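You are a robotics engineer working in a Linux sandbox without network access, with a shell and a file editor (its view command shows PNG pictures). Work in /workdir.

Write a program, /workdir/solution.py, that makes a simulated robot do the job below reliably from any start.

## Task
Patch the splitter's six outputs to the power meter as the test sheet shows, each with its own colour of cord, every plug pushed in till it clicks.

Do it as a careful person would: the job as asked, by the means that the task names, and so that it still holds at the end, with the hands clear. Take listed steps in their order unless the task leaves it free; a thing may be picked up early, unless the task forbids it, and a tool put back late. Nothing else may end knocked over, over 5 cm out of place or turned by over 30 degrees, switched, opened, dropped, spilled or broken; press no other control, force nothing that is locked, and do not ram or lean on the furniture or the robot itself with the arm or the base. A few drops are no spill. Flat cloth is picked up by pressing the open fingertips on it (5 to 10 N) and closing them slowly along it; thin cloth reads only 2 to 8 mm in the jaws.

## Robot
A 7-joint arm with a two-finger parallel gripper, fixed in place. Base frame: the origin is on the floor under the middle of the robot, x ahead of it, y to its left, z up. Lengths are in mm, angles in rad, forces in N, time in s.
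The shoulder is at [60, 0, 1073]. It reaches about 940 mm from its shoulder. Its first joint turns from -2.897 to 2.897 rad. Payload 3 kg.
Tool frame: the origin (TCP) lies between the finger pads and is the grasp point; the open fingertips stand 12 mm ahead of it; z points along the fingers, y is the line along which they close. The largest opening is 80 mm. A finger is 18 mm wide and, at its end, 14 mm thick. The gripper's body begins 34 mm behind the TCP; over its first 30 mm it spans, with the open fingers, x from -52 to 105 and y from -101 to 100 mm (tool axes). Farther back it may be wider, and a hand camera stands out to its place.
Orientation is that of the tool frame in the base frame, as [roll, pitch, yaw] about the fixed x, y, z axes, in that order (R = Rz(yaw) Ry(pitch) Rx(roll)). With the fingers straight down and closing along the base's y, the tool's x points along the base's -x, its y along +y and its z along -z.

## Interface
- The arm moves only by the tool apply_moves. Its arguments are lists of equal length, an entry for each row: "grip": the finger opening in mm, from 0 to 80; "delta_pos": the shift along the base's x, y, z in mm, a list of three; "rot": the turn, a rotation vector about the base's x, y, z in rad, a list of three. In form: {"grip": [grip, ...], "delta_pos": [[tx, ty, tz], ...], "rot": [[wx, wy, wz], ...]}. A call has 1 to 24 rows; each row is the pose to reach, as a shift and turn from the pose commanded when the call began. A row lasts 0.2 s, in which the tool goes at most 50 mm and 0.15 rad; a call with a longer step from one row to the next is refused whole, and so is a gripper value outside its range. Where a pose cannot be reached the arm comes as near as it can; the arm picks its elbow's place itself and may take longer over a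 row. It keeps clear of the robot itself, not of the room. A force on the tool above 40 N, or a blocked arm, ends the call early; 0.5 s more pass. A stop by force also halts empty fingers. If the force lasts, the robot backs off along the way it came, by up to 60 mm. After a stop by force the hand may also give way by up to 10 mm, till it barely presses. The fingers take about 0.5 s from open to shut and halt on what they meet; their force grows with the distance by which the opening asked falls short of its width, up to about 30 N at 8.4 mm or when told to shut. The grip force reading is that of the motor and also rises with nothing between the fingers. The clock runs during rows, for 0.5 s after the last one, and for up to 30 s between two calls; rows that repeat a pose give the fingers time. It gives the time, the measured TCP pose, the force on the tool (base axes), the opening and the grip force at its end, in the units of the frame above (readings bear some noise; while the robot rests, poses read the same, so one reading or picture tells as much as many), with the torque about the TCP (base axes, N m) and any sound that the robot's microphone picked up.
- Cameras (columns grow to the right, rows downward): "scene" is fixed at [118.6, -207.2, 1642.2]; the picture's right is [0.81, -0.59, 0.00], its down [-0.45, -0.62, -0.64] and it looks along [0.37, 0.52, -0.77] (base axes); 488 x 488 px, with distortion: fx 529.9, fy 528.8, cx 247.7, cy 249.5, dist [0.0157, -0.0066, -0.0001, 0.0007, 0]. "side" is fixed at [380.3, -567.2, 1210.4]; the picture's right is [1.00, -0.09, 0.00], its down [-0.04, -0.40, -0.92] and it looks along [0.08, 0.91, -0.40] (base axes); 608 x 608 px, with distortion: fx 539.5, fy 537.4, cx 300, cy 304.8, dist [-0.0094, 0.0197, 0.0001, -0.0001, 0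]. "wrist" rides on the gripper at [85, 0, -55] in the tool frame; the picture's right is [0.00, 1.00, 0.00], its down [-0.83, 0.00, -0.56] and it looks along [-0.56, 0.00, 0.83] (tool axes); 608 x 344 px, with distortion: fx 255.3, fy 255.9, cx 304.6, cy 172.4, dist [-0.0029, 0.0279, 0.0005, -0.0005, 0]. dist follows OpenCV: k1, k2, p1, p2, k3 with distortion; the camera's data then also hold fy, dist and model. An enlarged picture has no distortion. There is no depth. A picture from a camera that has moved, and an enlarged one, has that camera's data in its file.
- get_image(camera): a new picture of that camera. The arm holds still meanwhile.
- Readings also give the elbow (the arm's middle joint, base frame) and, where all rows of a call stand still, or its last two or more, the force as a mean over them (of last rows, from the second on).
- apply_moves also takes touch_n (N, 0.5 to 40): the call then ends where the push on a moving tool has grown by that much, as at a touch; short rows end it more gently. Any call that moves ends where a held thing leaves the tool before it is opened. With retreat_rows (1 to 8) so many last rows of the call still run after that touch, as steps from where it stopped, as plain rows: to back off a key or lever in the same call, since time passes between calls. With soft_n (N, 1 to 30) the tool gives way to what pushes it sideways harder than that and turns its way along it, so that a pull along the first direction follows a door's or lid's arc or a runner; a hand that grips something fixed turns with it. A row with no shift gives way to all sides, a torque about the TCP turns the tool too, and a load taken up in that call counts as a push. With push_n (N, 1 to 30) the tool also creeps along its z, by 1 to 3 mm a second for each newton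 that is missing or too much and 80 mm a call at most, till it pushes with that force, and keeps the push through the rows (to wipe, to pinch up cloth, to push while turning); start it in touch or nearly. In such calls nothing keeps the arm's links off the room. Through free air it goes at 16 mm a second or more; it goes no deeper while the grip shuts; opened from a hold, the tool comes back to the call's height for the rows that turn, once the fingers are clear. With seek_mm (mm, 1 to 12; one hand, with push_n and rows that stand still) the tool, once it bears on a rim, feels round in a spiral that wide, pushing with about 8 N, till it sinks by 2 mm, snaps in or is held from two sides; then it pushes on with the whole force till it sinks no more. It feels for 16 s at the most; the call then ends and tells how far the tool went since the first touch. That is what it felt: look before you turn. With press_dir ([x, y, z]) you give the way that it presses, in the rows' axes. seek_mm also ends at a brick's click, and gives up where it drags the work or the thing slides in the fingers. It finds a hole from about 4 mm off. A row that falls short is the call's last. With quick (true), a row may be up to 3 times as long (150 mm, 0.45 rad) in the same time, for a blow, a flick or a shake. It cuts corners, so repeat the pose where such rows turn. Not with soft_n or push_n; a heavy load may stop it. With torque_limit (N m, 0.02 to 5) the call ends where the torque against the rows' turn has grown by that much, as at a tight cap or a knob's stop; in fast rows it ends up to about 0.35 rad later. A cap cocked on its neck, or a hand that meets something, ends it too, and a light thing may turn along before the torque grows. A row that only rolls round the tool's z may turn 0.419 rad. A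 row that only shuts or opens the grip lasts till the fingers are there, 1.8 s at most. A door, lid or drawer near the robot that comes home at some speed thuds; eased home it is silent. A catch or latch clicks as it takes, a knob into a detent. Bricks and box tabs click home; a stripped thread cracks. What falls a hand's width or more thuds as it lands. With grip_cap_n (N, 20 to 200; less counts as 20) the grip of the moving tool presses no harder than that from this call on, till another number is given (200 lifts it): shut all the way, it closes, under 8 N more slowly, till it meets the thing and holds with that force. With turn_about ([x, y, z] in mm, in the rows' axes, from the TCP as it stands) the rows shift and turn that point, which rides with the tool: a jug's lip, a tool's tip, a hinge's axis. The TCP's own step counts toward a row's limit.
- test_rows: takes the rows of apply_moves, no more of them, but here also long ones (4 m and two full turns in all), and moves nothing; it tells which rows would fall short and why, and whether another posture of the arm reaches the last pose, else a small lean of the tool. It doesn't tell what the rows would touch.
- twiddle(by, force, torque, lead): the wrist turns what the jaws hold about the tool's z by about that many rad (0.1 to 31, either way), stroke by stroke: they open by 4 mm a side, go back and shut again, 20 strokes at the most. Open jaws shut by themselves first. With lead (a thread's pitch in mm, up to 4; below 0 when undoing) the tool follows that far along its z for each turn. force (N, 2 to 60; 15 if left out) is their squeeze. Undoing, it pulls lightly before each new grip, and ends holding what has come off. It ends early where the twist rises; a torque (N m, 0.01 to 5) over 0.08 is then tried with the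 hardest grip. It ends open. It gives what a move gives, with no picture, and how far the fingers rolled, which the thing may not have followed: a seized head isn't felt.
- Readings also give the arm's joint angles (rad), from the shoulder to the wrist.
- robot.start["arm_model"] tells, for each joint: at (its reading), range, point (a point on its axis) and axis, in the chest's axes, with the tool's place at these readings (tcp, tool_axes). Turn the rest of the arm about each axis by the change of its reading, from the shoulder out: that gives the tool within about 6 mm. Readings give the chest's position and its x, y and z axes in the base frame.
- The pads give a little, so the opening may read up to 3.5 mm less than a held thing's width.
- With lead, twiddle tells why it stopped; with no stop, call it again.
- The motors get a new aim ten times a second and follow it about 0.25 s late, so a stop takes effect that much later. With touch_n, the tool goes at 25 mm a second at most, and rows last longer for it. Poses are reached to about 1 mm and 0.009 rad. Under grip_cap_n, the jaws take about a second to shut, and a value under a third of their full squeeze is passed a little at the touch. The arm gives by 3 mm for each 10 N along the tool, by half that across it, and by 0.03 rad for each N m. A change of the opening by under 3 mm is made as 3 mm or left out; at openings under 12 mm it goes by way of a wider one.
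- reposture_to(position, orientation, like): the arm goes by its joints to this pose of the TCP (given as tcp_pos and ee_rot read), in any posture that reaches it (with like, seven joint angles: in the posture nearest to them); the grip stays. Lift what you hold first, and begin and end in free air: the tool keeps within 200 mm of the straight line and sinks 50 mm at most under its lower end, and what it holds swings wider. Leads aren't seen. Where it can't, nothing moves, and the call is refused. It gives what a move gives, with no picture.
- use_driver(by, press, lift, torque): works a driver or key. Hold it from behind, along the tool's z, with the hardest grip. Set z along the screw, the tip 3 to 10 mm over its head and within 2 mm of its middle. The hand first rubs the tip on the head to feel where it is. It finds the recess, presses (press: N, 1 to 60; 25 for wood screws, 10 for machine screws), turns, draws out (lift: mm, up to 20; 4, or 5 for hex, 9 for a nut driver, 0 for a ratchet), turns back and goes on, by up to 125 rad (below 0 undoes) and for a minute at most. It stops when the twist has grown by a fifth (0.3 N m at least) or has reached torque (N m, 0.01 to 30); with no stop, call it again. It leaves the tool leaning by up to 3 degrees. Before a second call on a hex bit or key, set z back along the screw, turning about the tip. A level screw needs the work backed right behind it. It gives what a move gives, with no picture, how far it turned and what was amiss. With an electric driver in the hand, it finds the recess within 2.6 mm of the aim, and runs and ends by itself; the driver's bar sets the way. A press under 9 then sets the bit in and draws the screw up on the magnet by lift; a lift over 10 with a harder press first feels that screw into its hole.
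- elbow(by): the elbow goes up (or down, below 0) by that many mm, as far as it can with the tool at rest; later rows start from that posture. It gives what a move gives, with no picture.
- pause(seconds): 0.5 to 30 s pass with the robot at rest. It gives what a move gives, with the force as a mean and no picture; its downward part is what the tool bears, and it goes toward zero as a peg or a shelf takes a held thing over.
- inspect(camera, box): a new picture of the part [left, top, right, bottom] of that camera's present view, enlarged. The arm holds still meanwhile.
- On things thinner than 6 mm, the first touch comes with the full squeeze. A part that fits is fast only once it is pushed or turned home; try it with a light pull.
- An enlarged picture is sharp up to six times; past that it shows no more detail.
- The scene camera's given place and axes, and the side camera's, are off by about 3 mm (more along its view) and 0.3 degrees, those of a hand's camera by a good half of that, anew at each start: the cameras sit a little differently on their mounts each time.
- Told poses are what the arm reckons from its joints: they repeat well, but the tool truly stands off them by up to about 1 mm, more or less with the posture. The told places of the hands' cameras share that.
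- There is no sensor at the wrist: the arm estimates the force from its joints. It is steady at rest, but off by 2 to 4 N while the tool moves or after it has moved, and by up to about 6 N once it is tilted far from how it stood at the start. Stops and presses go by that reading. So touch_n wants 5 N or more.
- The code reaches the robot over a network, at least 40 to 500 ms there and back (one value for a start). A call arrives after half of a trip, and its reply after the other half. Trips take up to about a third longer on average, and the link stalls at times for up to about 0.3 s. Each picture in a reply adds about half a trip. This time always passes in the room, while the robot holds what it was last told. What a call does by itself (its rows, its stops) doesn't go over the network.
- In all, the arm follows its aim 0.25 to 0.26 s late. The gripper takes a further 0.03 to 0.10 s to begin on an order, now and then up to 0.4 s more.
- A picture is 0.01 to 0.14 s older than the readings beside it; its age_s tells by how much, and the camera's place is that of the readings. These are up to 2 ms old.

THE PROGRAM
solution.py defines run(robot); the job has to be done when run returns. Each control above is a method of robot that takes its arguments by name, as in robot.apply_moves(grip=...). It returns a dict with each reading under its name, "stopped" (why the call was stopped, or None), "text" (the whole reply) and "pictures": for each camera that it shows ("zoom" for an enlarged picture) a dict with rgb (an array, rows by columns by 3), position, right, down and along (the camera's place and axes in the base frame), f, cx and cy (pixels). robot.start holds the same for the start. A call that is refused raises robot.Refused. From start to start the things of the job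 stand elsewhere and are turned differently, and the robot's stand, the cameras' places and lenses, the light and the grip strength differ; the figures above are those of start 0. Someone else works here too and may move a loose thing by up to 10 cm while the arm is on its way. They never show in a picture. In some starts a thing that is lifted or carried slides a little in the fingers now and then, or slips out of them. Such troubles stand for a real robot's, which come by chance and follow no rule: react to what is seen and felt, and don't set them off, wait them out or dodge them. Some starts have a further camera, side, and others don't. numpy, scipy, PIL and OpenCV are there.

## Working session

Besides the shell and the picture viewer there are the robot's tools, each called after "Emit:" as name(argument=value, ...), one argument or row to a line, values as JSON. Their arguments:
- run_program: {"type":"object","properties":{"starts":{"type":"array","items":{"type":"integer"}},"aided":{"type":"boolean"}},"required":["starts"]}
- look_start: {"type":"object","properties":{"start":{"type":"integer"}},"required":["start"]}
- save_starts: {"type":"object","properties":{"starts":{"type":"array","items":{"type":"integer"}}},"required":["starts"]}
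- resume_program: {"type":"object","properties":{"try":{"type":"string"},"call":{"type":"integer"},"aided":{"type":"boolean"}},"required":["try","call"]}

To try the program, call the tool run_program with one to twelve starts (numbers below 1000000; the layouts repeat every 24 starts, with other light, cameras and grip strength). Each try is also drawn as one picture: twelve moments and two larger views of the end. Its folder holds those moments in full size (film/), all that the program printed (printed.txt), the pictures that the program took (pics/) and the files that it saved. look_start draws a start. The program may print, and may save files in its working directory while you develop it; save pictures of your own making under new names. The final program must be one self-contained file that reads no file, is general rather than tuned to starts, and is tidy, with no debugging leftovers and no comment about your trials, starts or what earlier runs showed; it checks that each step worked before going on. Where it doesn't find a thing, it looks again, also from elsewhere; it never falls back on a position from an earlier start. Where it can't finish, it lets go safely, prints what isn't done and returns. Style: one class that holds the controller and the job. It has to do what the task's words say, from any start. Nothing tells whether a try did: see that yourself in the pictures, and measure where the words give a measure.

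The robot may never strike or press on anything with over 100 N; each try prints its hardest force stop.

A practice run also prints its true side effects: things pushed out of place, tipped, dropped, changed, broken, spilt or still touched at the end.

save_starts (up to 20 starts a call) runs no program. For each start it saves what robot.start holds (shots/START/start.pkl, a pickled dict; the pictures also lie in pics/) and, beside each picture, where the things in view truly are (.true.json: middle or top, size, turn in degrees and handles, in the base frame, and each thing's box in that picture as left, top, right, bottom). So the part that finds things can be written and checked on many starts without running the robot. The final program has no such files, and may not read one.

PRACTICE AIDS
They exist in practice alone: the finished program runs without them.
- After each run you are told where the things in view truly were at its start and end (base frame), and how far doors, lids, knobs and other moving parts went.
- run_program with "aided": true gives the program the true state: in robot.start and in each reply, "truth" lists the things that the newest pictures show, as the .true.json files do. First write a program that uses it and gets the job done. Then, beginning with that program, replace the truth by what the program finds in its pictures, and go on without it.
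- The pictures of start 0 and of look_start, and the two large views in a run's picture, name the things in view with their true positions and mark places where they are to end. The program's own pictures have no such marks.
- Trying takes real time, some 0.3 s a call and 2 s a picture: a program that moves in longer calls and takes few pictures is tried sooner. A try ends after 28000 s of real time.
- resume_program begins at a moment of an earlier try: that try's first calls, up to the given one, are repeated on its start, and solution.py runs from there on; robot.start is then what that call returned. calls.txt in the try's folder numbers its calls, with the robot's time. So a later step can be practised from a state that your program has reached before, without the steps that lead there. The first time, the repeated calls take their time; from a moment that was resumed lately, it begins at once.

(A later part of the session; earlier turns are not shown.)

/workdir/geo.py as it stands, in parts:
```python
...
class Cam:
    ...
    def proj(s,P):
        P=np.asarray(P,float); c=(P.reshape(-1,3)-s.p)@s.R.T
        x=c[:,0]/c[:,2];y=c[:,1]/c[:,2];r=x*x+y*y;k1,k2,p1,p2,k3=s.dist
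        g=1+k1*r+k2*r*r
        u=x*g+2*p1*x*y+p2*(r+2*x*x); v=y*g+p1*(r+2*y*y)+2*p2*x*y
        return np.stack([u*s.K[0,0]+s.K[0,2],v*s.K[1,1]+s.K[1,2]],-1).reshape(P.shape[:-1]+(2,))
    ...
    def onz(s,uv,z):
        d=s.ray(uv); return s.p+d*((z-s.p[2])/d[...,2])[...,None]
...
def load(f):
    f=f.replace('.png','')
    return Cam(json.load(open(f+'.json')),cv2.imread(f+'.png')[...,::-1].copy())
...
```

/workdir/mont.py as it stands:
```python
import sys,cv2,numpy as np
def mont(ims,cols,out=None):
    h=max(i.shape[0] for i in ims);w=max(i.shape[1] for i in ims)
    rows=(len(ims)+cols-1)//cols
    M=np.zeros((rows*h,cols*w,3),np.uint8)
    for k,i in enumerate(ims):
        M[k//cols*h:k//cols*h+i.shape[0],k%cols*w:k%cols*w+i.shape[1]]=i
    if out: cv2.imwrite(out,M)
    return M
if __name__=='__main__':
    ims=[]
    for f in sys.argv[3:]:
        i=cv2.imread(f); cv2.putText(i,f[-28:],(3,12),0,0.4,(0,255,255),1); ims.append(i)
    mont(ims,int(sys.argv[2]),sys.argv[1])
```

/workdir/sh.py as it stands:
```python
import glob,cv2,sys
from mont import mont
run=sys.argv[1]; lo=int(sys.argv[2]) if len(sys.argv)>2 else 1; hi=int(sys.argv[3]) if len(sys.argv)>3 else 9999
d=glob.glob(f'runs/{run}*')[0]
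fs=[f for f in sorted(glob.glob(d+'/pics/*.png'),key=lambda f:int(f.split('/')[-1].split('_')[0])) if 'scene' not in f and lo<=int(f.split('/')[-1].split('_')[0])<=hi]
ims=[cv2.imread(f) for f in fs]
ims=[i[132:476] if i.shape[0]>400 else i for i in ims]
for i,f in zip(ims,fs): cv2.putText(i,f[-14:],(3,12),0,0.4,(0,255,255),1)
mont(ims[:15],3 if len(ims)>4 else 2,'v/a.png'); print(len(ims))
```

View /workdir/start0/pics/000_scene.png

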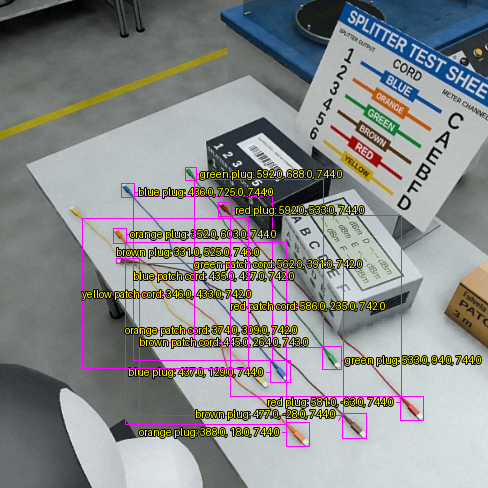

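```bash
cd /workdir && ls runs/012_start0/pics runs/013_start12/pics shots/0 shots/0/pics && python3 mont.py v/a.png 3 runs/012_start{0,1,2,4,5,6,7,8,9,10,11}/pics/00[45]_wrist.png runs/013_start3/pics/00[45]_wrist.png 2>&1 | tail -3; cat shots/0/pics/000_scene.true.json | head -c 1500
```

```text
runs/012_start0/pics:
000_scene.json
000_scene.png
000_side.json
000_side.png
000_wrist.json
000_wrist.png
004_wrist.json
004_wrist.png
005_zoom.json
005_zoom.png

runs/013_start12/pics:
000_scene.json
000_scene.png
000_side.json
000_side.png
000_wrist.json
000_wrist.png
004_wrist.json
004_wrist.png
005_zoom.json
005_zoom.png

shots/0:
pics
start.pkl

shots/0/pics:
000_scene.json
000_scene.png
000_scene.true.json
000_side.json
000_side.png
000_side.true.json
000_wrist.json
000_wrist.png
000_wrist.true.json
{"time_s": 0.0, "things": [{"name": "blue patch cord", "centre": [435.0, 427.0, 742.0], "corners": [[437.0, 152.0, 744.0], [436.0, 702.0, 744.0], [436.0, 702.0, 744.0], [437.0, 152.0, 744.0]], "top_z": 744.0, "box": [133, 196, 272, 360]}, {"name": "blue plug", "centre": [436.0, 725.0, 744.0], "size": [9.0, 8.0, 50.0], "yaw": 0.0, "tilt": 90, "foot_top_z": [740.0, 748.0], "box": [121, 183, 134, 197]}, {"name": "blue plug", "centre": [437.0, 129.0, 744.0], "size": [9.0, 8.0, 50.0], "yaw": -180.0, "tilt": 90, "foot_top_z": [740.0, 748.0], "box": [270, 360, 290, 382]}, {"name": "orange patch cord", "centre": [374.0, 309.0, 742.0], "corners": [[385.0, 41.0, 744.0], [353.0, 580.0, 744.0], [353.0, 580.0, 744.0], [385.0, 41.0, 744.0]], "top_z": 744.0, "box": [125, 242, 286, 424]}, {"name": "orange plug", "centre": [352.0, 603.0, 744.0], "size": [9.0, 8.0, 50.0], "yaw": 2.0, "tilt": 90, "foot_top_z": [740.0, 748.0], "box": [113, 228, 126, 243]}, {"name": "orange plug", "centre": [388.0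, 18.0, 744.0], "size": [9.0, 8.0, 50.0], "yaw": -173.0, "tilt": 90, "foot_top_z": [740.0, 748.0], "box": [286, 422, 309, 446]}, {"name": "green patch cord", "centre": [562.0, 391.0, 742.0], "corners": [[590.0, 664.0, 744.0], [590.0, 664.0, 744.0], [535.0, 117.0, 744.0], [535.0, 117.0, 744.0]], "top_z": 744.0, "box": [194, 179, 323, 347]}, {"name": "green plug", "centre": [592.0, 688.0, 744.0], "size": [9.0, 8.0, 50.0], "yaw": -6.0, "tilt": 90, "foot_top_z": [740.0, 748.0], "box": [185, 167, 196, 180]}, 
```

View /workdir/v/a.png

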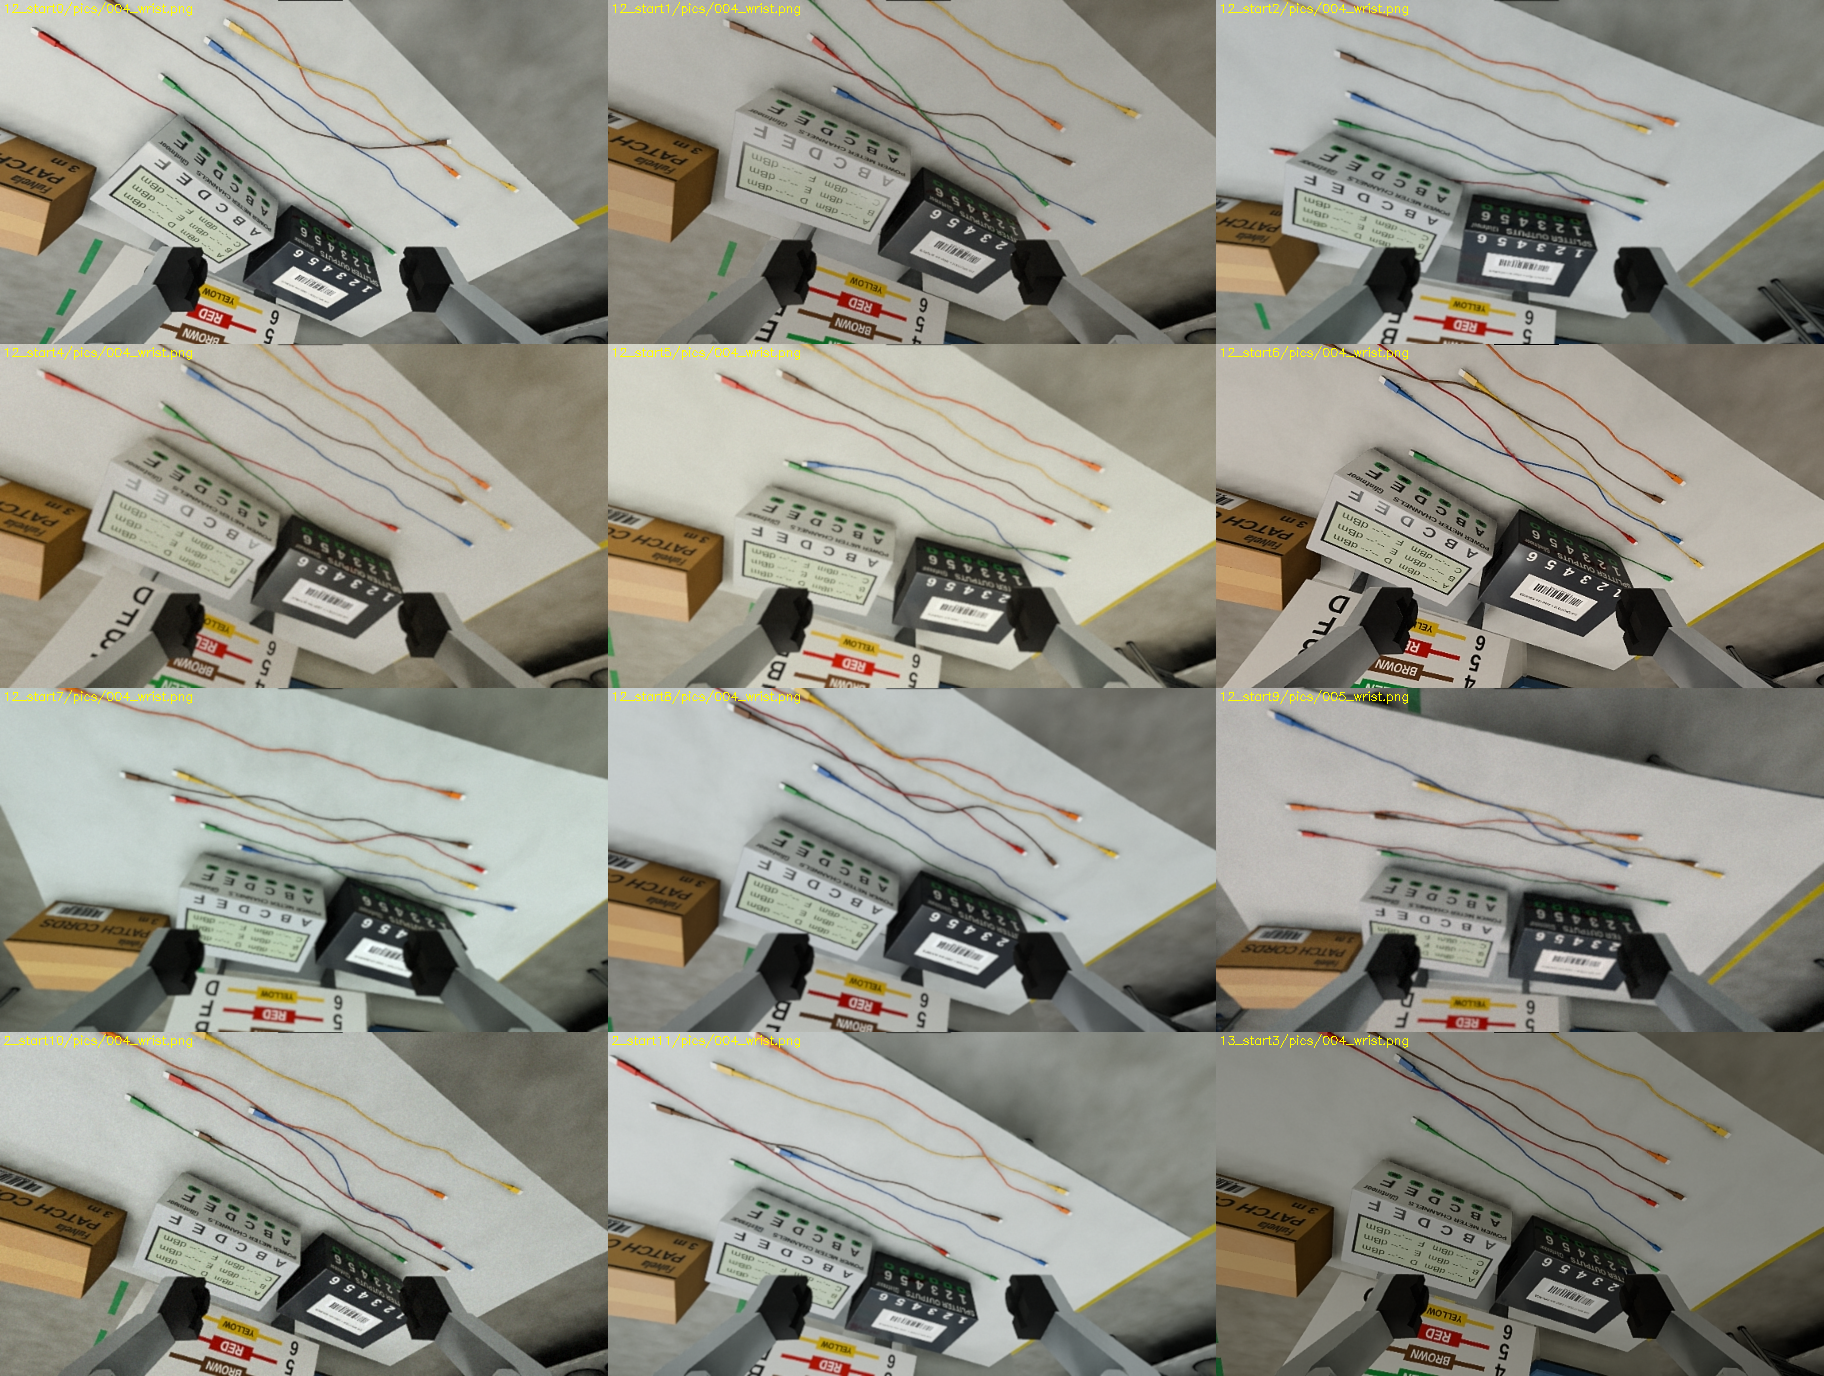

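```bash
cd /workdir && python3 -c "
import pickle,numpy as np
st=pickle.load(open('shots/0/start.pkl','rb'))
m=st['arm_model']
for k in m: print(k,np.round(m[k],3).tolist() if not isinstance(m[k],str) else m[k])
print(st.keys())
print(st['pictures']['wrist'].keys())
"
cat > lib.py <<'E'
import numpy as np, cv2, time
from scipy.spatial.transform import Rotation as Ro
np.set_printoptions(precision=2,suppress=True,linewidth=200)
rad=np.radians
def pose(h,t): return Ro.from_rotvec([0,0,h])*Ro.from_rotvec([0,-t,0])*Ro.from_euler('x',np.pi)
class A:
    def __init__(s,robot):
        s.r=robot; s.st=robot.start; s.take(robot.start); s.g=0 if s.st['finger_force']>5 else min(80,s.st['grip_width'])
    def take(s,r):
        s.last=r; s.p=np.array(r['tcp_pos']); s.R=Ro.from_euler('xyz',r['ee_rot'])
    def go(s,p=None,R=None,g=None,step=45,hold=1,tag='',**kw):
        p=s.p if p is None else np.array(p,float); R=s.R if R is None else R; s.g=s.g if g is None else g
        d=p-s.p; w=(R*s.R.inv()).as_rotvec()
        n=max(1,int(np.ceil(max(np.linalg.norm(d)/step,np.linalg.norm(w)/0.14))))
        n=min(n,24)
        fr=([(k+1)/n for k in range(n)]+[1]*hold)[:24]
        r=s.r.apply_moves(grip=[s.g]*len(fr),delta_pos=[(d*f).tolist() for f in fr],rot=[(w*f).tolist() for f in fr],**kw)
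        s.take(r)
        known=('time','tcp_pos','ee_rot','force','torque','grip_width','finger_force','joint','elbow','chest','mean')
        print(tag,r['time'],r['tcp_pos'],'err',s.p-p,round((s.R*R.inv()).magnitude()*57.3,1),'F',r['force'],'g',r['grip_width'],r['finger_force'],r['stopped'],np.array(r['joint angles']).round(1),[l for l in r['text'].split('\n') if not l.startswith(known)])
        return r
    def look(s,cam,P,half):
        c=s.r.get_image(camera=cam)['pictures'][cam] if cam not in s.st['pictures'] or cam=='wrist' else s.st['pictures'][cam]; d=np.array(P)-c['position']
        u=c['cx']+c['f']*d@c['right']/(d@c['along']); v=c['cy']+c['f']*d@c['down']/(d@c['along'])
        return s.r.inspect(camera=cam,box=[int(max(0,u-half)),int(max(0,v-half)),int(u+half),int(v+half)])
    def truth(s,name,near):
        T=[t for t in s.r.get_image(camera='scene')['truth'] if t['name']==name]
        if not T: print('none');return
        t=min(T,key=lambda t:np.linalg.norm(np.array(t['centre'])-near)); print(name,{k:t[k] for k in ('centre','yaw','tilt','foot_top_z')}); return t
E
cat > exp.py <<'E'
def run(robot):
    a=A(robot); a.g=80
    t0=time.time()
    a.go([300,560,1000],pose(rad(225),0),g=22)
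    a.go([436,722,860],pose(rad(270),0))
    a.go([436,722,765])
    a.go([436,722,745],touch_n=5,step=3)
    z=a.p[2]
    a.go([436,722,z+1])
    a.go(g=0,hold=2)
    a.go([436,722,z+20])
    a.go([490,640,z+20],pose(rad(180),0))
    a.go([490,640,z+1])
    a.look('scene',[490,600,744],70)
    a.go(g=22,hold=2)
    a.go([490,640,z+100])
    a.go([400,560,z+150])
    a.look('scene',[490,600,744],70)
    a.truth('blue plug',[490,640,744])
    # press-drag red plug
    a.go([540,533,860],pose(rad(180),rad(-22)),g=0)
    a.go([585,533,775])
    robot.get_image(camera='wrist')
    a.go([585,533,750],touch_n=5,step=3)
    robot.get_image(camera='wrist')
    a.go(a.p+[-40,0,0],step=6)
    robot.get_image(camera='wrist')
    a.go(a.p+[-40,0,0],step=6)
    robot.get_image(camera='wrist')
    a.go(a.p+[-20,0,60])
    robot.get_image(camera='wrist')
    a.truth('red plug',[592,533,744])
    print(time.time()-t0)
E
cat lib.py exp.py > solution.py
```

```text
at [1.259, -0.553, 0.213, 2.423, 0.117, 1.262, 1.405]
range [[-2.862, 2.862], [-1.728, 1.728], [-2.862, 2.862], [0.105, 3.037], [-2.862, 2.862], [-0.576, 3.124], [-3.648, 2.077]]
point [[60.0, 0.0, 0.0], [60.0, 0.0, 0.0], [9.1, -157.8, 269.0], [13.6, -87.2, 311.3], [68.6, 299.8, 273.1], [68.6, 299.8, 273.1], [83.1, 386.7, 166.1]]
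axis [[0.0, 0.0, 1.0], [-0.952, 0.307, 0.0], [-0.161, -0.5, 0.851], [-0.985, 0.129, -0.111], [0.157, 0.94, -0.303], [-0.986, 0.165, 0.0], [-0.0, 0.001, -1.0]]Traceback (most recent call last):
  File "<string>", line 5, in <module>
    for k in m: print(k,np.round(m[k],3).tolist() if not isinstance(m[k],str) else m[k])
                        ~~~~~~~~^^^^^^^^
    return _wrapfunc(a, 'round', decimals=decimals, out=out)
    return _wrapit(obj, method, *args, **kwds)
    result = getattr(arr, method)(*args, **kwds)
numpy._core._exceptions._UFuncOutputCastingError: Cannot cast ufunc 'multiply' output from dtype('float64') to dtype('bool') with casting rule 'same_kind'
```

Emit:
run_program(
  starts=[0],
  aided=true,
)

```text
start 0: the program ran to its end; ended at 30 s after 27 calls; force stops 0; side effects: none; picture: runs/014_start0/film.png
truly, at the start (base frame, mm): blue patch cord middle [435.0, 427.0, 742.0]; blue plug middle [436.0, 725.0, 744.0], turned 0.0 degrees; blue plug middle [437.0, 129.0, 744.0], turned -180.0 degrees; orange patch cord middle [374.0, 309.0, 742.0]; orange plug middle [352.0, 603.0, 744.0], turned 2.0 degrees; orange plug middle [388.0, 18.0, 744.0], turned -173.0 degrees; green patch cord middle [562.0, 391.0, 742.0]; green plug middle [592.0, 688.0, 744.0], turned -6.0 degrees; green plug middle [533.0, 94.0, 744.0], turned 174.0 degrees; brown patch cord middle [445.0, 264.0, 743.0]; brown plug middle [331.0, 525.0, 746.0], turned 45.0 degrees; brown plug middle [477.0, -28.0, 744.0], turned -176.0 degrees; red patch cord middle [586.0, 235.0, 742.0]; red plug middle [592.0, 533.0, 744.0], turned -1.0 degrees; red plug middle [581.0, -63.0, 744.0], turned 179.0 degrees; yellow patch cord middle [346.0, 433.0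, 742.0]
truly, at the end (base frame, mm): blue patch cord middle [435.0, 427.0, 742.0]; blue plug middle [436.0, 725.0, 744.0], turned 0.0 degrees; blue plug middle [437.0, 129.0, 744.0], turned -180.0 degrees; orange patch cord middle [374.0, 309.0, 742.0]; orange plug middle [352.0, 603.0, 744.0], turned 2.0 degrees; orange plug middle [388.0, 18.0, 744.0], turned -173.0 degrees; green patch cord middle [562.0, 391.0, 742.0]; green plug middle [592.0, 688.0, 744.0], turned -6.0 degrees; green plug middle [533.0, 94.0, 744.0], turned 174.0 degrees; brown patch cord middle [445.0, 264.0, 743.0]; brown plug middle [331.0, 525.0, 746.0], turned 45.0 degrees; brown plug middle [477.0, -28.0, 744.0], turned -176.0 degrees; red patch cord middle [586.0, 235.0, 742.0]; red plug middle [592.0, 533.0, 744.0], turned -1.0 degrees; red plug middle [581.0, -63.0, 744.0], turned 179.0 degrees; yellow patch cord middle [346.0, 433.0, 742.0]
rr [-4.3 -5.8 -0.8] 0.0 F [-1.8, -2.0, 2.1] g 21.6 0.0 None [ 1.1  1.4  0.1  0.4 -0.1  1.3 -0.4] ['out of reach, approached as far as the arm can: row 1 (row 1: the arm is stretched; short by 7.0 mm and 0.0 rad)']
 9.2 [431.7, 716.2, 821.9] err [0. 0. 0.] 0.0 F [-1.7, -1.7, 2.4] g 0.0 23.0 None [ 1.1  1.4  0.1  0.4 -0.1  1.3 -0.4] []
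 10.0 [432.5, 715.3, 825.3] err [ -3.5  -6.7 -16.4] 0.1 F [-1.7, -2.3, 2.0] g 0.0 23.1 None [ 1.1  1.4  0.1  0.4 -0.1  1.3 -0.4] ['out of reach, approached as far as the arm can: row 1 (row 1: the arm is stretched; short by 17.0 mm and 0.0 rad)']
 13.2 [490.3, 640.7, 842.8] err [0.3 0.7 1.1] 0.4 F [1.0, -1.4, 3.3] g 0.0 23.7 None [ 1.1  1.  -0.2  1.1  0.2  1.   0.9] []
 14.2 [488.8, 640.0, 821.8] err [-1.2  0.  -0.9] 0.1 F [-0.4, -0.1, 2.6] g 0.0 23.1 None [ 1.1  1.  -0.2  1.1  0.2  1.   0.9] []
 15.7 [489.6, 639.4, 821.6] err [ 0.8 -0.6 -0.2] 0.1 F [-0.5, -0.2, 2.8] g 22.0 0.1 None [ 1.1  1.  -0.2  1.1  0.2  1.   0.9] []
 17.0 [490.0, 640.6, 922.0] err [0.  0.6 0.3] 0.0 F [-0.3, -0.8, 2.0] g 22.0 0.1 None [ 1.1  0.9 -0.3  1.1  0.2  1.2  0.9] []
 18.4 [399.1, 560.0, 971.7] err [-0.9  0.   0. ] 0.1 F [1.0, -1.3, 1.5] g 22.0 0.0 None [ 1.3  0.4 -0.3  1.8  0.1  1.   0.9] []
blue plug {'centre': [436.0, 725.0, 744.0], 'yaw': 0.0, 'tilt': 90, 'foot_top_z': [740.0, 748.0]}
 20.4 [541.0, 532.7, 860.5] err [ 1.  -0.3  0.5] 0.5 F [-1.7, -2.4, 3.7] g 0.0 23.5 None [ 1.3  0.7 -0.4  1.7 -0.   0.5  1. ] []
 21.8 [585.1, 533.5, 774.2] err [ 0.1  0.5 -0.8] 0.0 F [-0.3, -3.0, 2.2] g 0.0 23.6 None [ 1.1  1.  -0.4  1.5  0.   0.5  1. ] []
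 23.9 [584.5, 533.5, 760.9] err [-0.5  0.5 10.9] 0.0 F [-1.0, -1.7, 3.3] g 0.0 23.4 stopped in row 8: the force on the tool changed by as much as was asked; the commanded pose now lies on the row's line, as far along as the tool got [ 1.1  1.  -0.4  1.5  0.   0.4  1. ] ["stopped in row 8: the force on the tool changed by as much as was asked; the commanded pose now lies on the row's line, as far along as the tool got"]
 26.2 [545.4, 532.9, 760.9] err [ 0.9 -0.6  0. ] 0.1 F [1.7, -0.5, 2.2] g 0.0 23.5 None [ 1.2  1.  -0.4  1.6 -0.   0.4  1. ] []
 28.5 [504.6, 532.6, 760.6] err [-0.8 -0.3 -0.3] 0.0 F [1.4, -1.4, 0.8] g 0.0 23.5 None [ 1.3  0.9 -0.4  1.7 -0.   0.3  1.1] []
 29.8 [485.1, 533.0, 820.5] err [ 0.5  0.4 -0.1] 0.0 F [1.6, -1.1, 2.0] g 0.0 22.9 None [ 1.4  0.8 -0.5  1.8 -0.   0.4  1.1] []
red plug {'centre': [592.0, 533.0, 744.0], 'yaw': -1.0, 'tilt': 90, 'foot_top_z': [740.0, 748.0]}
32.841328859329224
```

```bash
cd /workdir && cut -c1-230 runs/014_start0/printed.txt | head -8; python3 -c "
import pickle,numpy as np
st=pickle.load(open('shots/0/start.pkl','rb'))
m=st['arm_model']
for k in list(m)[4:]: print(k,m[k])
print(st.keys())
print(st['pictures']['wrist'].keys())
"; python3 sh.py 014
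```

```text
 2.4 [300.1, 560.0, 1000.2] err [0.1 0.  0.2] 0.1 F [0.5, -1.6, 0.7] g 21.6 0.1 None [ 1.1  0.3  0.1  1.9 -0.   1.   0.4] []
 4.6 [431.0, 717.3, 863.2] err [-5.  -4.7  3.2] 1.0 F [-0.4, 0.3, 2.0] g 21.6 0.1 None [ 1.1  1.3  0.1  0.4 -0.1  1.4 -0.4] ['out of reach, approached as far as the arm can: row 6 (row 6: the arm is stretched; short by 7.0 mm and 
 5.3 [432.2, 717.0, 842.1] err [-3.8 -5.  77.1] 0.2 F [0.0, -1.9, 1.5] g 21.6 0.2 None [ 1.1  1.4  0.1  0.5 -0.1  1.3 -0.4] ['out of reach, approached as far as the arm can: row 1 (row 1: the arm is stretched; short by 11.0 mm and
 7.1 [431.6, 716.2, 821.7] err [-4.4 -5.8 76.7] 0.0 F [-1.9, -1.6, 2.3] g 21.6 0.0 None [ 1.1  1.4  0.1  0.4 -0.1  1.3 -0.4] ['out of reach, approached as far as the arm can: row 6 (row 6: the arm is stretched; short by 5.0 mm and
 7.9 [431.7, 716.2, 821.9] err [-4.3 -5.8 -0.8] 0.0 F [-1.8, -2.0, 2.1] g 21.6 0.0 None [ 1.1  1.4  0.1  0.4 -0.1  1.3 -0.4] ['out of reach, approached as far as the arm can: row 1 (row 1: the arm is stretched; short by 7.0 mm and
 9.2 [431.7, 716.2, 821.9] err [0. 0. 0.] 0.0 F [-1.7, -1.7, 2.4] g 0.0 23.0 None [ 1.1  1.4  0.1  0.4 -0.1  1.3 -0.4] []
 10.0 [432.5, 715.3, 825.3] err [ -3.5  -6.7 -16.4] 0.1 F [-1.7, -2.3, 2.0] g 0.0 23.1 None [ 1.1  1.4  0.1  0.4 -0.1  1.3 -0.4] ['out of reach, approached as far as the arm can: row 1 (row 1: the arm is stretched; short by 17.0 m
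 13.2 [490.3, 640.7, 842.8] err [0.3 0.7 1.1] 0.4 F [1.0, -1.4, 3.3] g 0.0 23.7 None [ 1.1  1.  -0.2  1.1  0.2  1.   0.9] []
slides [False, False, False, False, False, False, False]
tcp [83.1, 386.8, 66.1]
tool_axes [[-1.0, -0.0001, 0.0002], [-0.0001, 1.0, 0.0007], [-0.0002, 0.0007, -1.0]]
dict_keys(['stopped', 'text', 'time', 'tcp_pos', 'ee_rot', 'force', 'torque', 'grip_width', 'finger_force', 'joint angles', 'elbow', 'chest position', 'chest axes', 'pictures', 'arm_model'])
dict_keys(['position', 'right', 'down', 'along', 'f', 'cx', 'cy', 'fy', 'dist', 'model', 'age_s', 'rgb'])
7
```

View /workdir/v/a.png

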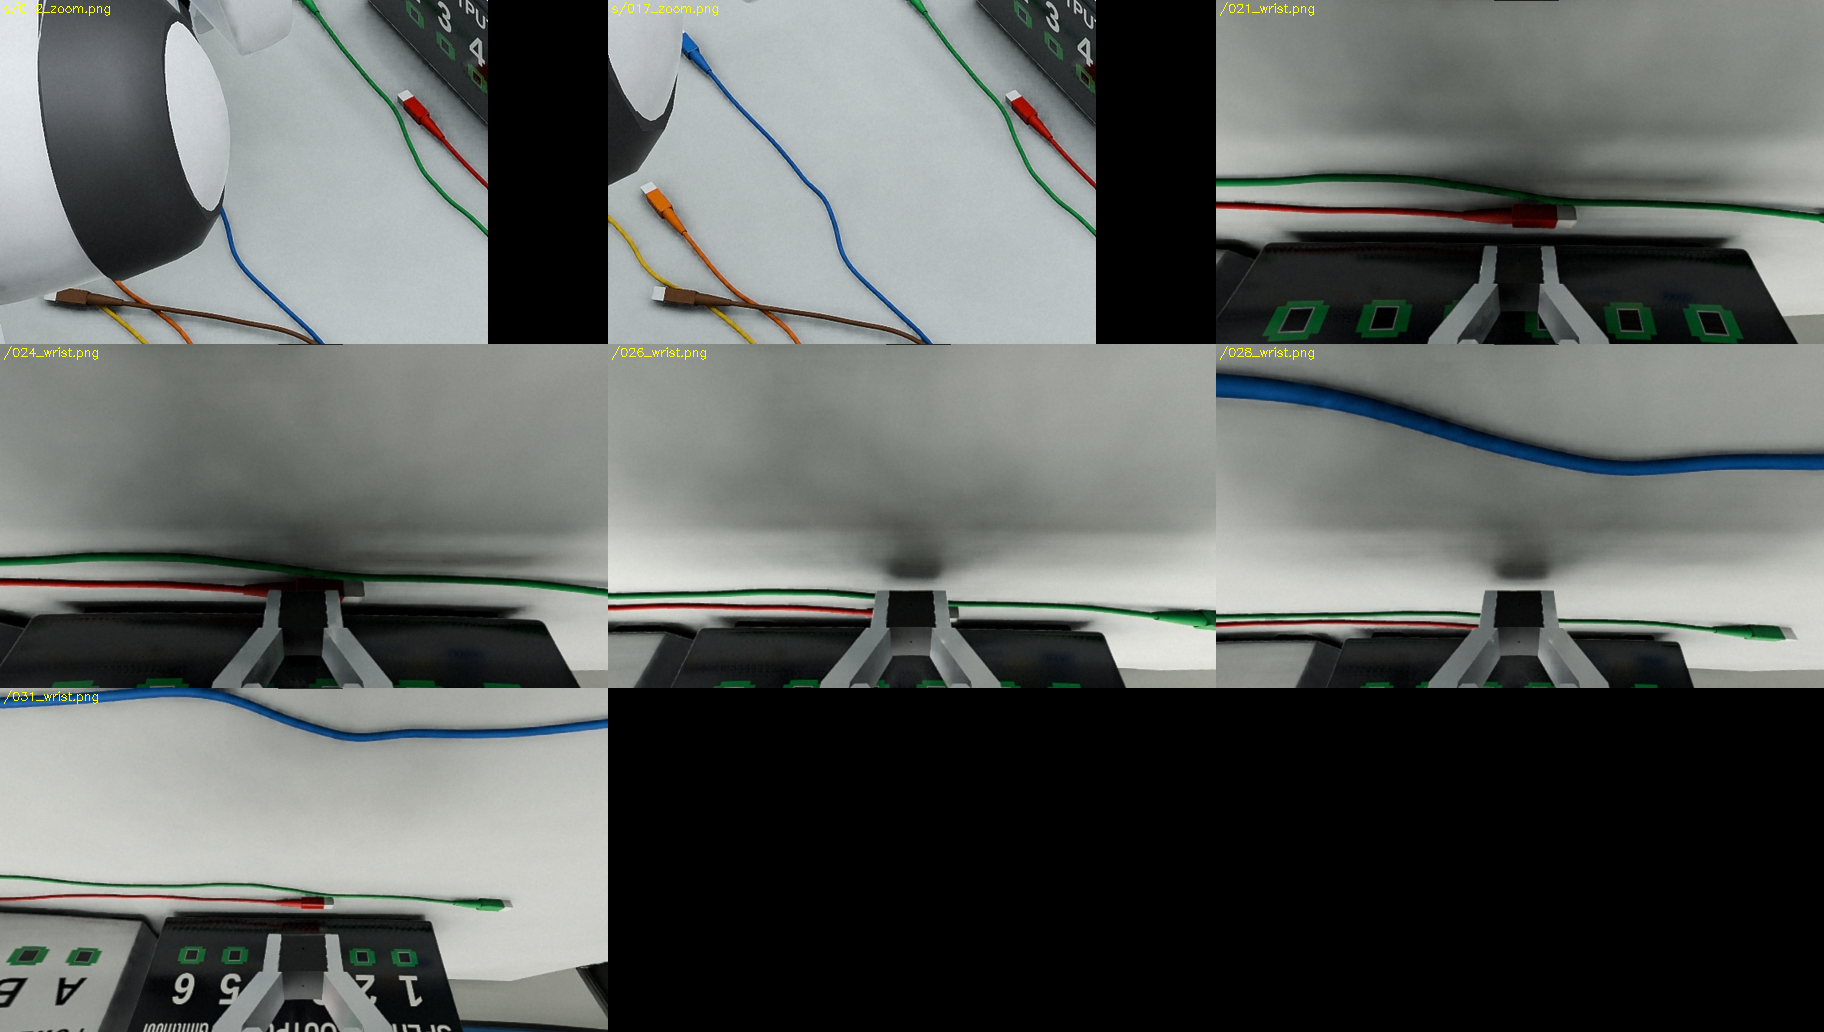

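```bash
cd /workdir && cat > rows.py <<'E'
import numpy as np,cv2,glob,pickle,time
from geo import *
def balance(rgb):
    f=rgb.astype(np.float32); l=f.mean(2); s=(f.max(2)-f.min(2))/(l+1)
    m=(l>np.percentile(l,55))&(s<0.25)&(f.max(2)<250)
    return f*(180/np.median(f[m],axis=0))
def rows(c,z=782,px=2.):
    f=balance(c.rgb); g=(f[...,1]-np.maximum(f[...,0],f[...,2]))
    g=cv2.GaussianBlur(g,(0,0),0.7); g=np.clip(g,-5,40)
    ctr=c.onz([c.K[0,2],c.K[1,2]],z); az=np.arctan2(*(ctr-[60,0,0])[1::-1]); out=[]
    N=240
    i,j=np.meshgrid(np.arange(-N,N)*px,np.arange(-150,150)*px)
    for h in az+np.radians(np.arange(-60,61,2.)):
        n=np.array([np.cos(h),np.sin(h),0]);t=np.array([n[1],-n[0],0])
        P=ctr+i[...,None]*t+j[...,None]*n
        uv=c.proj(P).astype(np.float32)
        w=cv2.remap(g,uv[...,0],uv[...,1],cv2.INTER_LINEAR)
        a=cv2.blur(w,(9,5));b=cv2.blur(w,(5,5))
        sh=lambda im,d:np.roll(im,-int(round(d/px)),1)
        r=np.array([sh(a,38*(k-2.5))-np.maximum(sh(b,38*(k-3)),sh(b,38*(k-2))) for k in range(6)])
        r=np.sqrt(np.maximum(r,0)); s=r.mean(0)+r.min(0)
        for k in range(2):
            y,x=np.unravel_index(s.argmax(),s.shape); out.append((s[y,x],P[y,x],h)); s[max(0,y-20):y+20,max(0,x-100):x+100]=0
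    out.sort(key=lambda o:-o[0]); res=[]
    for o in out:
        if all(np.linalg.norm(o[1]-r[1])>200 for r in res): res.append(o)
    return res[:3]
if __name__=='__main__':
    B={}
    for s in range(23):
        fs=glob.glob(f'runs/01[23]_start{s}/pics/00[45]_wrist.png'); c=load(fs[-1]); t0=time.time()
        R=rows(c); B[s]=R[:2]
        print(s,[(round(float(a),1),p[:2].round().tolist(),round(np.degrees(h))) for a,p,h in R],round(time.time()-t0,1))
    pickle.dump(B,open('boxes.pkl','wb'))
E
python3 rows.py
```

```text
0 [(6.7, [604.0, 248.0], -12), (6.1, [622.0, 533.0], 0), (1.6, [431.0, 856.0], 34)] 4.1
1 [(7.4, [541.0, 166.0], 5), (5.9, [547.0, 464.0], -1), (1.6, [618.0, 846.0], 27)] 3.8
2 [(7.8, [703.0, 246.0], 5), (7.3, [684.0, -32.0], -9), (1.1, [572.0, 531.0], 17)] 4.0
3 [(8.4, [623.0, 136.0], 1), (6.6, [614.0, 437.0], -1), (2.7, [460.0, 286.0], 59)] 3.2
4 [(7.6, [578.0, 167.0], -2), (7.1, [560.0, 446.0], 4), (1.5, [579.0, 728.0], 20)] 3.1
5 [(8.4, [652.0, 123.0], 5), (8.2, [627.0, 431.0], 9), (2.0, [838.0, 488.0], 87)] 3.2
6 [(7.8, [536.0, -297.0], -52), (6.2, [715.0, -75.0], -46)] 2.7
7 [(6.5, [688.0, 78.0], -3), (5.4, [684.0, 379.0], -9), (1.1, [643.0, 616.0], 15)] 3.3
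8 [(6.7, [637.0, 140.0], -5), (5.4, [615.0, 431.0], -1), (1.6, [419.0, 274.0], 57)] 3.0
9 [(6.9, [348.0, 670.0], 44), (6.7, [551.0, 458.0], 42), (1.7, [151.0, 560.0], 84)] 2.8
10 [(7.5, [625.0, 231.0], 1), (5.7, [610.0, 533.0], -5), (2.2, [551.0, 845.0], 33)] 2.8
11 [(7.5, [611.0, -373.0], -47), (7.5, [830.0, -198.0], -43), (1.8, [632.0, 6.0], 23)] 2.9
12 [(7.9, [512.0, 498.0], 45), (7.7, [291.0, 696.0], 49), (1.9, [252.0, 431.0], 113)] 3.0
13 [(6.5, [611.0, 220.0], 1), (6.1, [586.0, 502.0], 3), (1.5, [962.0, 86.0], 31)] 2.5
14 [(7.0, [229.0, -579.0], -86), (6.3, [520.0, -630.0], -90), (1.9, [512.0, -370.0], -22)] 2.7
15 [(8.4, [726.0, 115.0], 1), (7.5, [691.0, 405.0], 13), (1.9, [505.0, 125.0], 57)] 2.8
16 [(8.6, [723.0, 329.0], 41), (8.4, [520.0, 545.0], 53)] 3.0
17 [(8.6, [733.0, 17.0], -8), (7.1, [761.0, 313.0], -6), (1.9, [498.0, 150.0], 60)] 3.3
18 [(8.8, [546.0, 125.0], -7), (7.4, [565.0, 404.0], 1), (1.4, [745.0, 605.0], 85)] 3.3
19 [(6.2, [577.0, 165.0], 4), (5.8, [573.0, 459.0], 4), (1.5, [914.0, 216.0], 52)] 3.2
20 [(7.9, [435.0, 595.0], 49), (7.5, [645.0, 389.0], 41), (1.6, [510.0, 113.0], 79)] 3.3
21 [(6.7, [591.0, 477.0], 11), (6.2, [608.0, 185.0], -1), (1.8, [464.0, 722.0], 41)] 3.2
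22 [(8.1, [554.0, -318.0], -40), (6.8, [742.0, -89.0], -40), (1.7, [770.0, 120.0], -4)] 3.3
```

```bash
cd /workdir && cat > stat.py <<'E'
import pickle,json,numpy as np,cv2,glob
from geo import *
from mont import mont
B=pickle.load(open('boxes.pkl','rb'))
def plugs(s):
    P=[]
    for cam in('scene','side','wrist'):
        f=f'shots/{s}/pics/000_{cam}.true.json'
        try:T=json.load(open(f))['things']
        except: continue
        for t in T:
            if t['name'].endswith('plug'):
                if not any(p[0]==t['name'].split()[0] and np.linalg.norm(p[1]-t['centre'])<5 for p in P): P.append((t['name'].split()[0],np.array(t['centre']),np.radians(t['yaw']+90)))
    T=json.load(open(f'shots/{s}/pics/000_scene.true.json'))['things']
    for t in T:
        if t['name']=='yellow patch cord' and sum(p[0]=='yellow' for p in P)==0:
            C=np.array(t['corners']); a=C[0]; b=C[np.argmax(np.linalg.norm(C-a,axis=1))]; d=(a-b)/np.linalg.norm(a-b)
            P+= [('yellow',a+23*d,np.arctan2(d[1],d[0])),('yellow',b-23*d,np.arctan2(-d[1],-d[0]))]
    return P
def bd(p,b):
    _,c,h=b; n=np.array([np.cos(h),np.sin(h)]);t=np.array([n[1],-n[0]]); d=p[:2]-c[:2]
    return -d@n,abs(d@t)-130
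if __name__=='__main__':
  for s in range(23):
    o=[];far=[]
    for c,p,h in plugs(s):
        r=np.hypot(p[0]-60,p[1]); psi=(np.degrees(h-np.arctan2(p[1],p[0]-60))+180)%360-180
        D=[bd(p,b) for b in B[s]]; f,l=min(D,key=lambda d:np.hypot(max(d[0],0),max(d[1],0)))
        if f<108 and l<60: o.append(f"{c[:2]}{'+' if psi>0 else '-'}({f:.0f},{l:.0f})")
        if r>760 or r<330: far.append(f"{c[:2]}:{r:.0f}/{psi:.0f}")
    print(s,' '.join(o),'|',' '.join(far))
E
mv stat.py stats.py; python3 stats.py
```

```text
0 gr+(30,25) gr-(38,36) re+(30,-130) | bl:817/27 or:328/-86 gr:870/32 ye:766/28
1 bl-(38,-116) gr+(63,17) br-(59,49) re-(93,-60) | bl:850/32 or:321/-69 re:828/27 ye:271/-81
2 bl-(92,-43) gr-(33,-30) re+(33,-20) | bl:777/43
3 bl+(49,35) gr-(89,-54) | bl:788/29 gr:860/32 ye:285/-70
4 gr-(61,-21) re+(76,-65) | or:285/-82 gr:846/32 ye:315/-106
5 bl-(75,-84) gr-(57,-53) | bl:844/42 gr:797/46
6 gr-(33,-83) re+(50,-18) | or:308/-74 gr:855/36 ye:835/23
7 bl-(35,-94) gr+(20,53) gr-(58,-21) re-(98,34) ye+(87,-7) | bl:872/43 gr:848/41
8 gr-(60,-18) | bl:849/31 gr:839/37
9 gr+(30,56) gr-(33,-13) re+(50,-80) | gr:795/53 ye:761/40
10 gr+(47,-61) br+(91,44) br-(87,-18) | bl:875/29 gr:791/38 br:857/36 re:773/35
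11 bl-(107,-47) gr+(39,41) gr-(40,18) re+(64,-119) | bl:837/40 gr:858/45
12 gr-(25,-70) re+(71,-128) | bl:785/42 gr:833/51
13 gr+(43,21) gr-(36,33) re+(29,-57) | bl:784/30 or:268/-84 gr:806/40 ye:808/21
14 gr+(62,-32) | bl:824/32 gr:796/54
15 bl+(94,23) gr+(27,-9) re+(68,-80) | gr:775/51 br:870/40
16 bl+(21,-21) gr-(32,-84) re+(29,37) re-(75,13) | bl:807/-55
17 bl-(96,29) gr-(32,-29) | gr:826/50
18 gr-(59,-22) br-(51,-40) re+(106,-68) | or:246/-93 gr:792/31 br:782/27 ye:302/-70
19 gr-(64,-46) re+(77,-6) | bl:760/31 or:257/-104 gr:773/33 ye:786/25
20 gr-(37,-53) re+(90,-68) | gr:842/53 re:771/-53 ye:762/42
21 bl-(52,-75) gr-(82,-74) re+(52,-10) | bl:845/36 gr:849/32 ye:312/-100
22 bl-(106,-114) gr+(37,-1) gr-(4,40) br-(65,-51) re+(90,20) | bl:829/35 or:318/-64 ye:807/33
```

```bash
cd /workdir && for r in 004 005 006; do echo == $r; cut -c1-170 runs/${r}_start0/printed.txt | tail -14; done; cat runs/006_start0/solution.py 2>/dev/null | tail -25; ls runs/006_start0
```

```text
== 004
chest position: [0.2, 0.0, 1072.9]
chest axes: [[1.0, 0.0, 0.0], [0.0, 1.0, 0.0], [0.0, 0.0, 1.0]] [] [{'name': 'blue patch cord', 'centre': [435.0, 427.0, 742.0], 'corners': [[437.0, 152.0, 744.0], [436.0
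time: 14.7
tcp_pos: [436.6, 129.0, 800.0]
ee_rot: [3.138, -0.003, 1.569]
force: [0.1, -1.1, 1.2]
torque: [-0.02, -0.07, 0.05]
grip_width: 80.0
finger_force: 0.1
joint angles: [0.731, 0.23, -0.326, 2.705, 0.337, 0.227, 1.656]
elbow: [188.0, 78.9, 1363.0]
joints allow a turn about the tool's z of: [1.047, -6.283]
chest position: [0.2, 0.0, 1072.9]
chest axes: [[1.0, 0.0, 0.0], [0.0, 1.0, 0.0], [0.0, 0.0, 1.0]] [] [{'name': 'blue patch cord', 'centre': [435.0, 427.0, 742.0], 'corners': [[437.0, 152.0, 744.0], [436.0
== 005
[480.0, -100.2, 900.1] [3.14, 0.002, -3.134] None [0.443, -0.04, -0.684, 2.623, -0.044, 0.55, -0.211]
[479.9, -100.3, 900.1] [3.14, 0.002, -3.138] None
[500.8, 240.0, 870.1] [-3.142, 0.346, 3.138] None [0.955, 0.206, -0.49, 2.55, -0.555, 0.122, 1.033]
[499.9, 240.6, 870.1] [3.14, 0.346, 3.142] None
[501.4, 529.3, 870.9] [3.14, 0.344, 3.141] None [1.105, 0.609, -0.218, 1.82, -0.3, 0.534, 1.182]
[501.4, 529.2, 870.7] [3.14, 0.344, 3.141] None
[560.0, 528.7, 929.8] [-3.14, 0.344, -3.14] None [1.011, 0.607, -0.188, 1.651, -0.246, 0.681, 1.042]
[560.8, 529.1, 929.8] [-3.14, 0.347, 3.141] None
[560.0, 239.8, 929.6] [-3.14, 0.347, 3.141] None [0.763, 0.152, -0.321, 2.4, -0.353, 0.302, 0.775]
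[560.0, 239.8, 929.6] [-3.14, 0.347, 3.141] None
[469.3, 380.9, 949.8] [-3.138, 0.349, 3.141] None [0.977, 0.127, -0.208, 2.327, -0.478, 0.487, 1.178]
[469.4, 380.6, 950.0] [-3.14, 0.348, 3.141] None
[530.0, 530.2, 830.0] [-3.138, 0.346, 3.141] None [1.021, 0.733, -0.168, 1.717, -0.333, 0.508, 1.185]
[529.9, 530.0, 830.0] [-3.14, 0.348, 3.141] None
== 006
 2.6 [420.2, 379.9, 1050.2] err [ 0.2 -0.1  0.2] [ 0.02 -0.   -0.03] F [0.3, -3.1, 0.5] g 80.0 0.1 None []
 5.6 [479.6, -100.4, 999.7] err [-0.4 -0.4 -0.3] [0.02 0.   0.09] F [0.1, -1.6, 1.6] g 19.8 0.0 None []
 7.4 [479.9, -100.1, 1000.4] err [-0.1 -0.1  0.4] [ 0.09 -0.08  0.09] F [-0.6, -1.3, 2.5] g 19.8 0.1 None []
 13.6 [436.8, 120.3, 819.6] err [-0.2  0.3 -0.4] [-0.11  0.3   0.07] F [0.2, -0.9, 2.5] g 29.8 0.1 None []
 14.8 [436.3, 125.2, 763.7] err [-0.7  0.2 -0.3] [0.12 0.02 0.12] F [0.2, -0.4, 0.1] g 23.8 0.0 None []
touch 16.7 [437.3, 125.8, 757.0] err [ 0.3 -0.2  7. ] [ 0.12 -0.09  0.16] F [-0.7, -0.9, 3.8] g 23.8 0.0 stopped in row 6: the force on the tool changed by as much as was
 18.1 [437.1, 125.2, 757.6] err [-0.2 -0.6 -0.4] [-0.    0.11 -0.04] F [-0.1, -0.2, 1.4] g 23.8 0.1 None ['mean force: [-0.15, -0.56, 1.58]']
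close 19.9 [437.1, 125.2, 757.6] err [-0.2 -0.6 -0.4] [-0.    0.11 -0.04] F [-0.3, -0.5, 1.6] g 7.6 29.7 None ['mean force: [-0.18, -0.51, 1.48]']
 21.6 [436.4, 125.8, 817.5] err [-0.9  0.  -0.5] [-0.    0.11 -0.04] F [-1.2, -2.3, 1.3] g 7.6 29.7 None []
{'centre': [436.0, 130.0, 804.0], 'yaw': -180.0, 'tilt': 90, 'foot_top_z': [800.0, 808.0]}
 24.7 [519.8, 230.1, 799.5] err [-0.2  0.1 -0.5] [-0.05 -0.1  -0.31] F [-0.7, -2.6, 2.2] g 7.6 30.4 None []
{'centre': [517.0, 231.0, 786.0], 'yaw': -103.0, 'tilt': 90, 'foot_top_z': [782.0, 790.0]}
def run(robot):
    a=A(robot)
    a.go([420,380,1050],D)
    a.go([480,-100,1000],D,20)
    a.go([480,-100,1000],ori(0.6,0))
    a.look('side',[470,-100,1060],110)
    robot.inspect(camera='wrist',box=[234,235,374,315])
    T=np.radians(20)
    a.go([437,120,820],ori(-np.pi/2,T),30)
    a.go([437,125,756+8],ori(-np.pi/2,T),24)
    robot.get_image(camera='wrist')
    a.go([437,126,750],step=2,touch_n=5,tag='touch')
    a.go(a.p+[0,0,1],hold=3)
    robot.inspect(camera='wrist',box=[254,200,356,300])
    a.go(g=0,hold=4,tag='close')
    robot.inspect(camera='wrist',box=[254,200,356,300])
    a.go(a.p+[0,0,60],step=15)
    robot.inspect(camera='wrist',box=[254,200,356,300])
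    a.truth('blue plug',a.p)
    a.look('side',a.p,50)
    a.go([520,230,800],ori(np.radians(-12.8),T),step=20)
    robot.get_image(camera='wrist')
    robot.inspect(camera='wrist',box=[254,200,356,300])
    a.look('side',a.p,50)
    a.truth('blue plug',a.p)
calls.txt
film
film.png
pics
printed.txt
solution.py
```

```bash
cd /workdir && cat > exp.py <<'E'
def run(robot):
    a=A(robot); a.g=0
    h=rad(-12.8); n=np.array([np.cos(h),np.sin(h),0]); C=np.array([606.6,264.4,0])+19*np.array([-n[1],n[0],0]); Z=np.array([0,0,1.])
    out=[]
    a.go([470,300,950],pose(h+np.pi,-rad(20)))
    for t in (20,25,28,31):
        T=rad(t); tip=12*np.cos(T)+9*np.sin(T)
        a.go([520,380,775],pose(h+np.pi,-T))
        a.go([520,380,748],touch_n=6,step=2)
        out.append(('table',t,round(a.p[2]-740-tip,1)))
        a.go([520,380,775])
    for t,z in ((10,762),(20,762),(25,762),(20,793),(25,793),(28,793),(31,793)):
        T=rad(t)
        a.go(C-n*70+Z*z,pose(h+np.pi,-T))
        a.go(C-n*5+Z*z,touch_n=6,step=3)
        out.append(('face',t,z,round((C-a.p)@n,1),round(a.p[2],1),a.last['force'],a.last['torque']))
        if z==793 and t==25: a.look('side',a.p+[0,0,30],40)
        a.go(C-n*70+Z*z)
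    for o in out: print(o)
E
cat lib.py exp.py > solution.py
```

```text
(no output)
```

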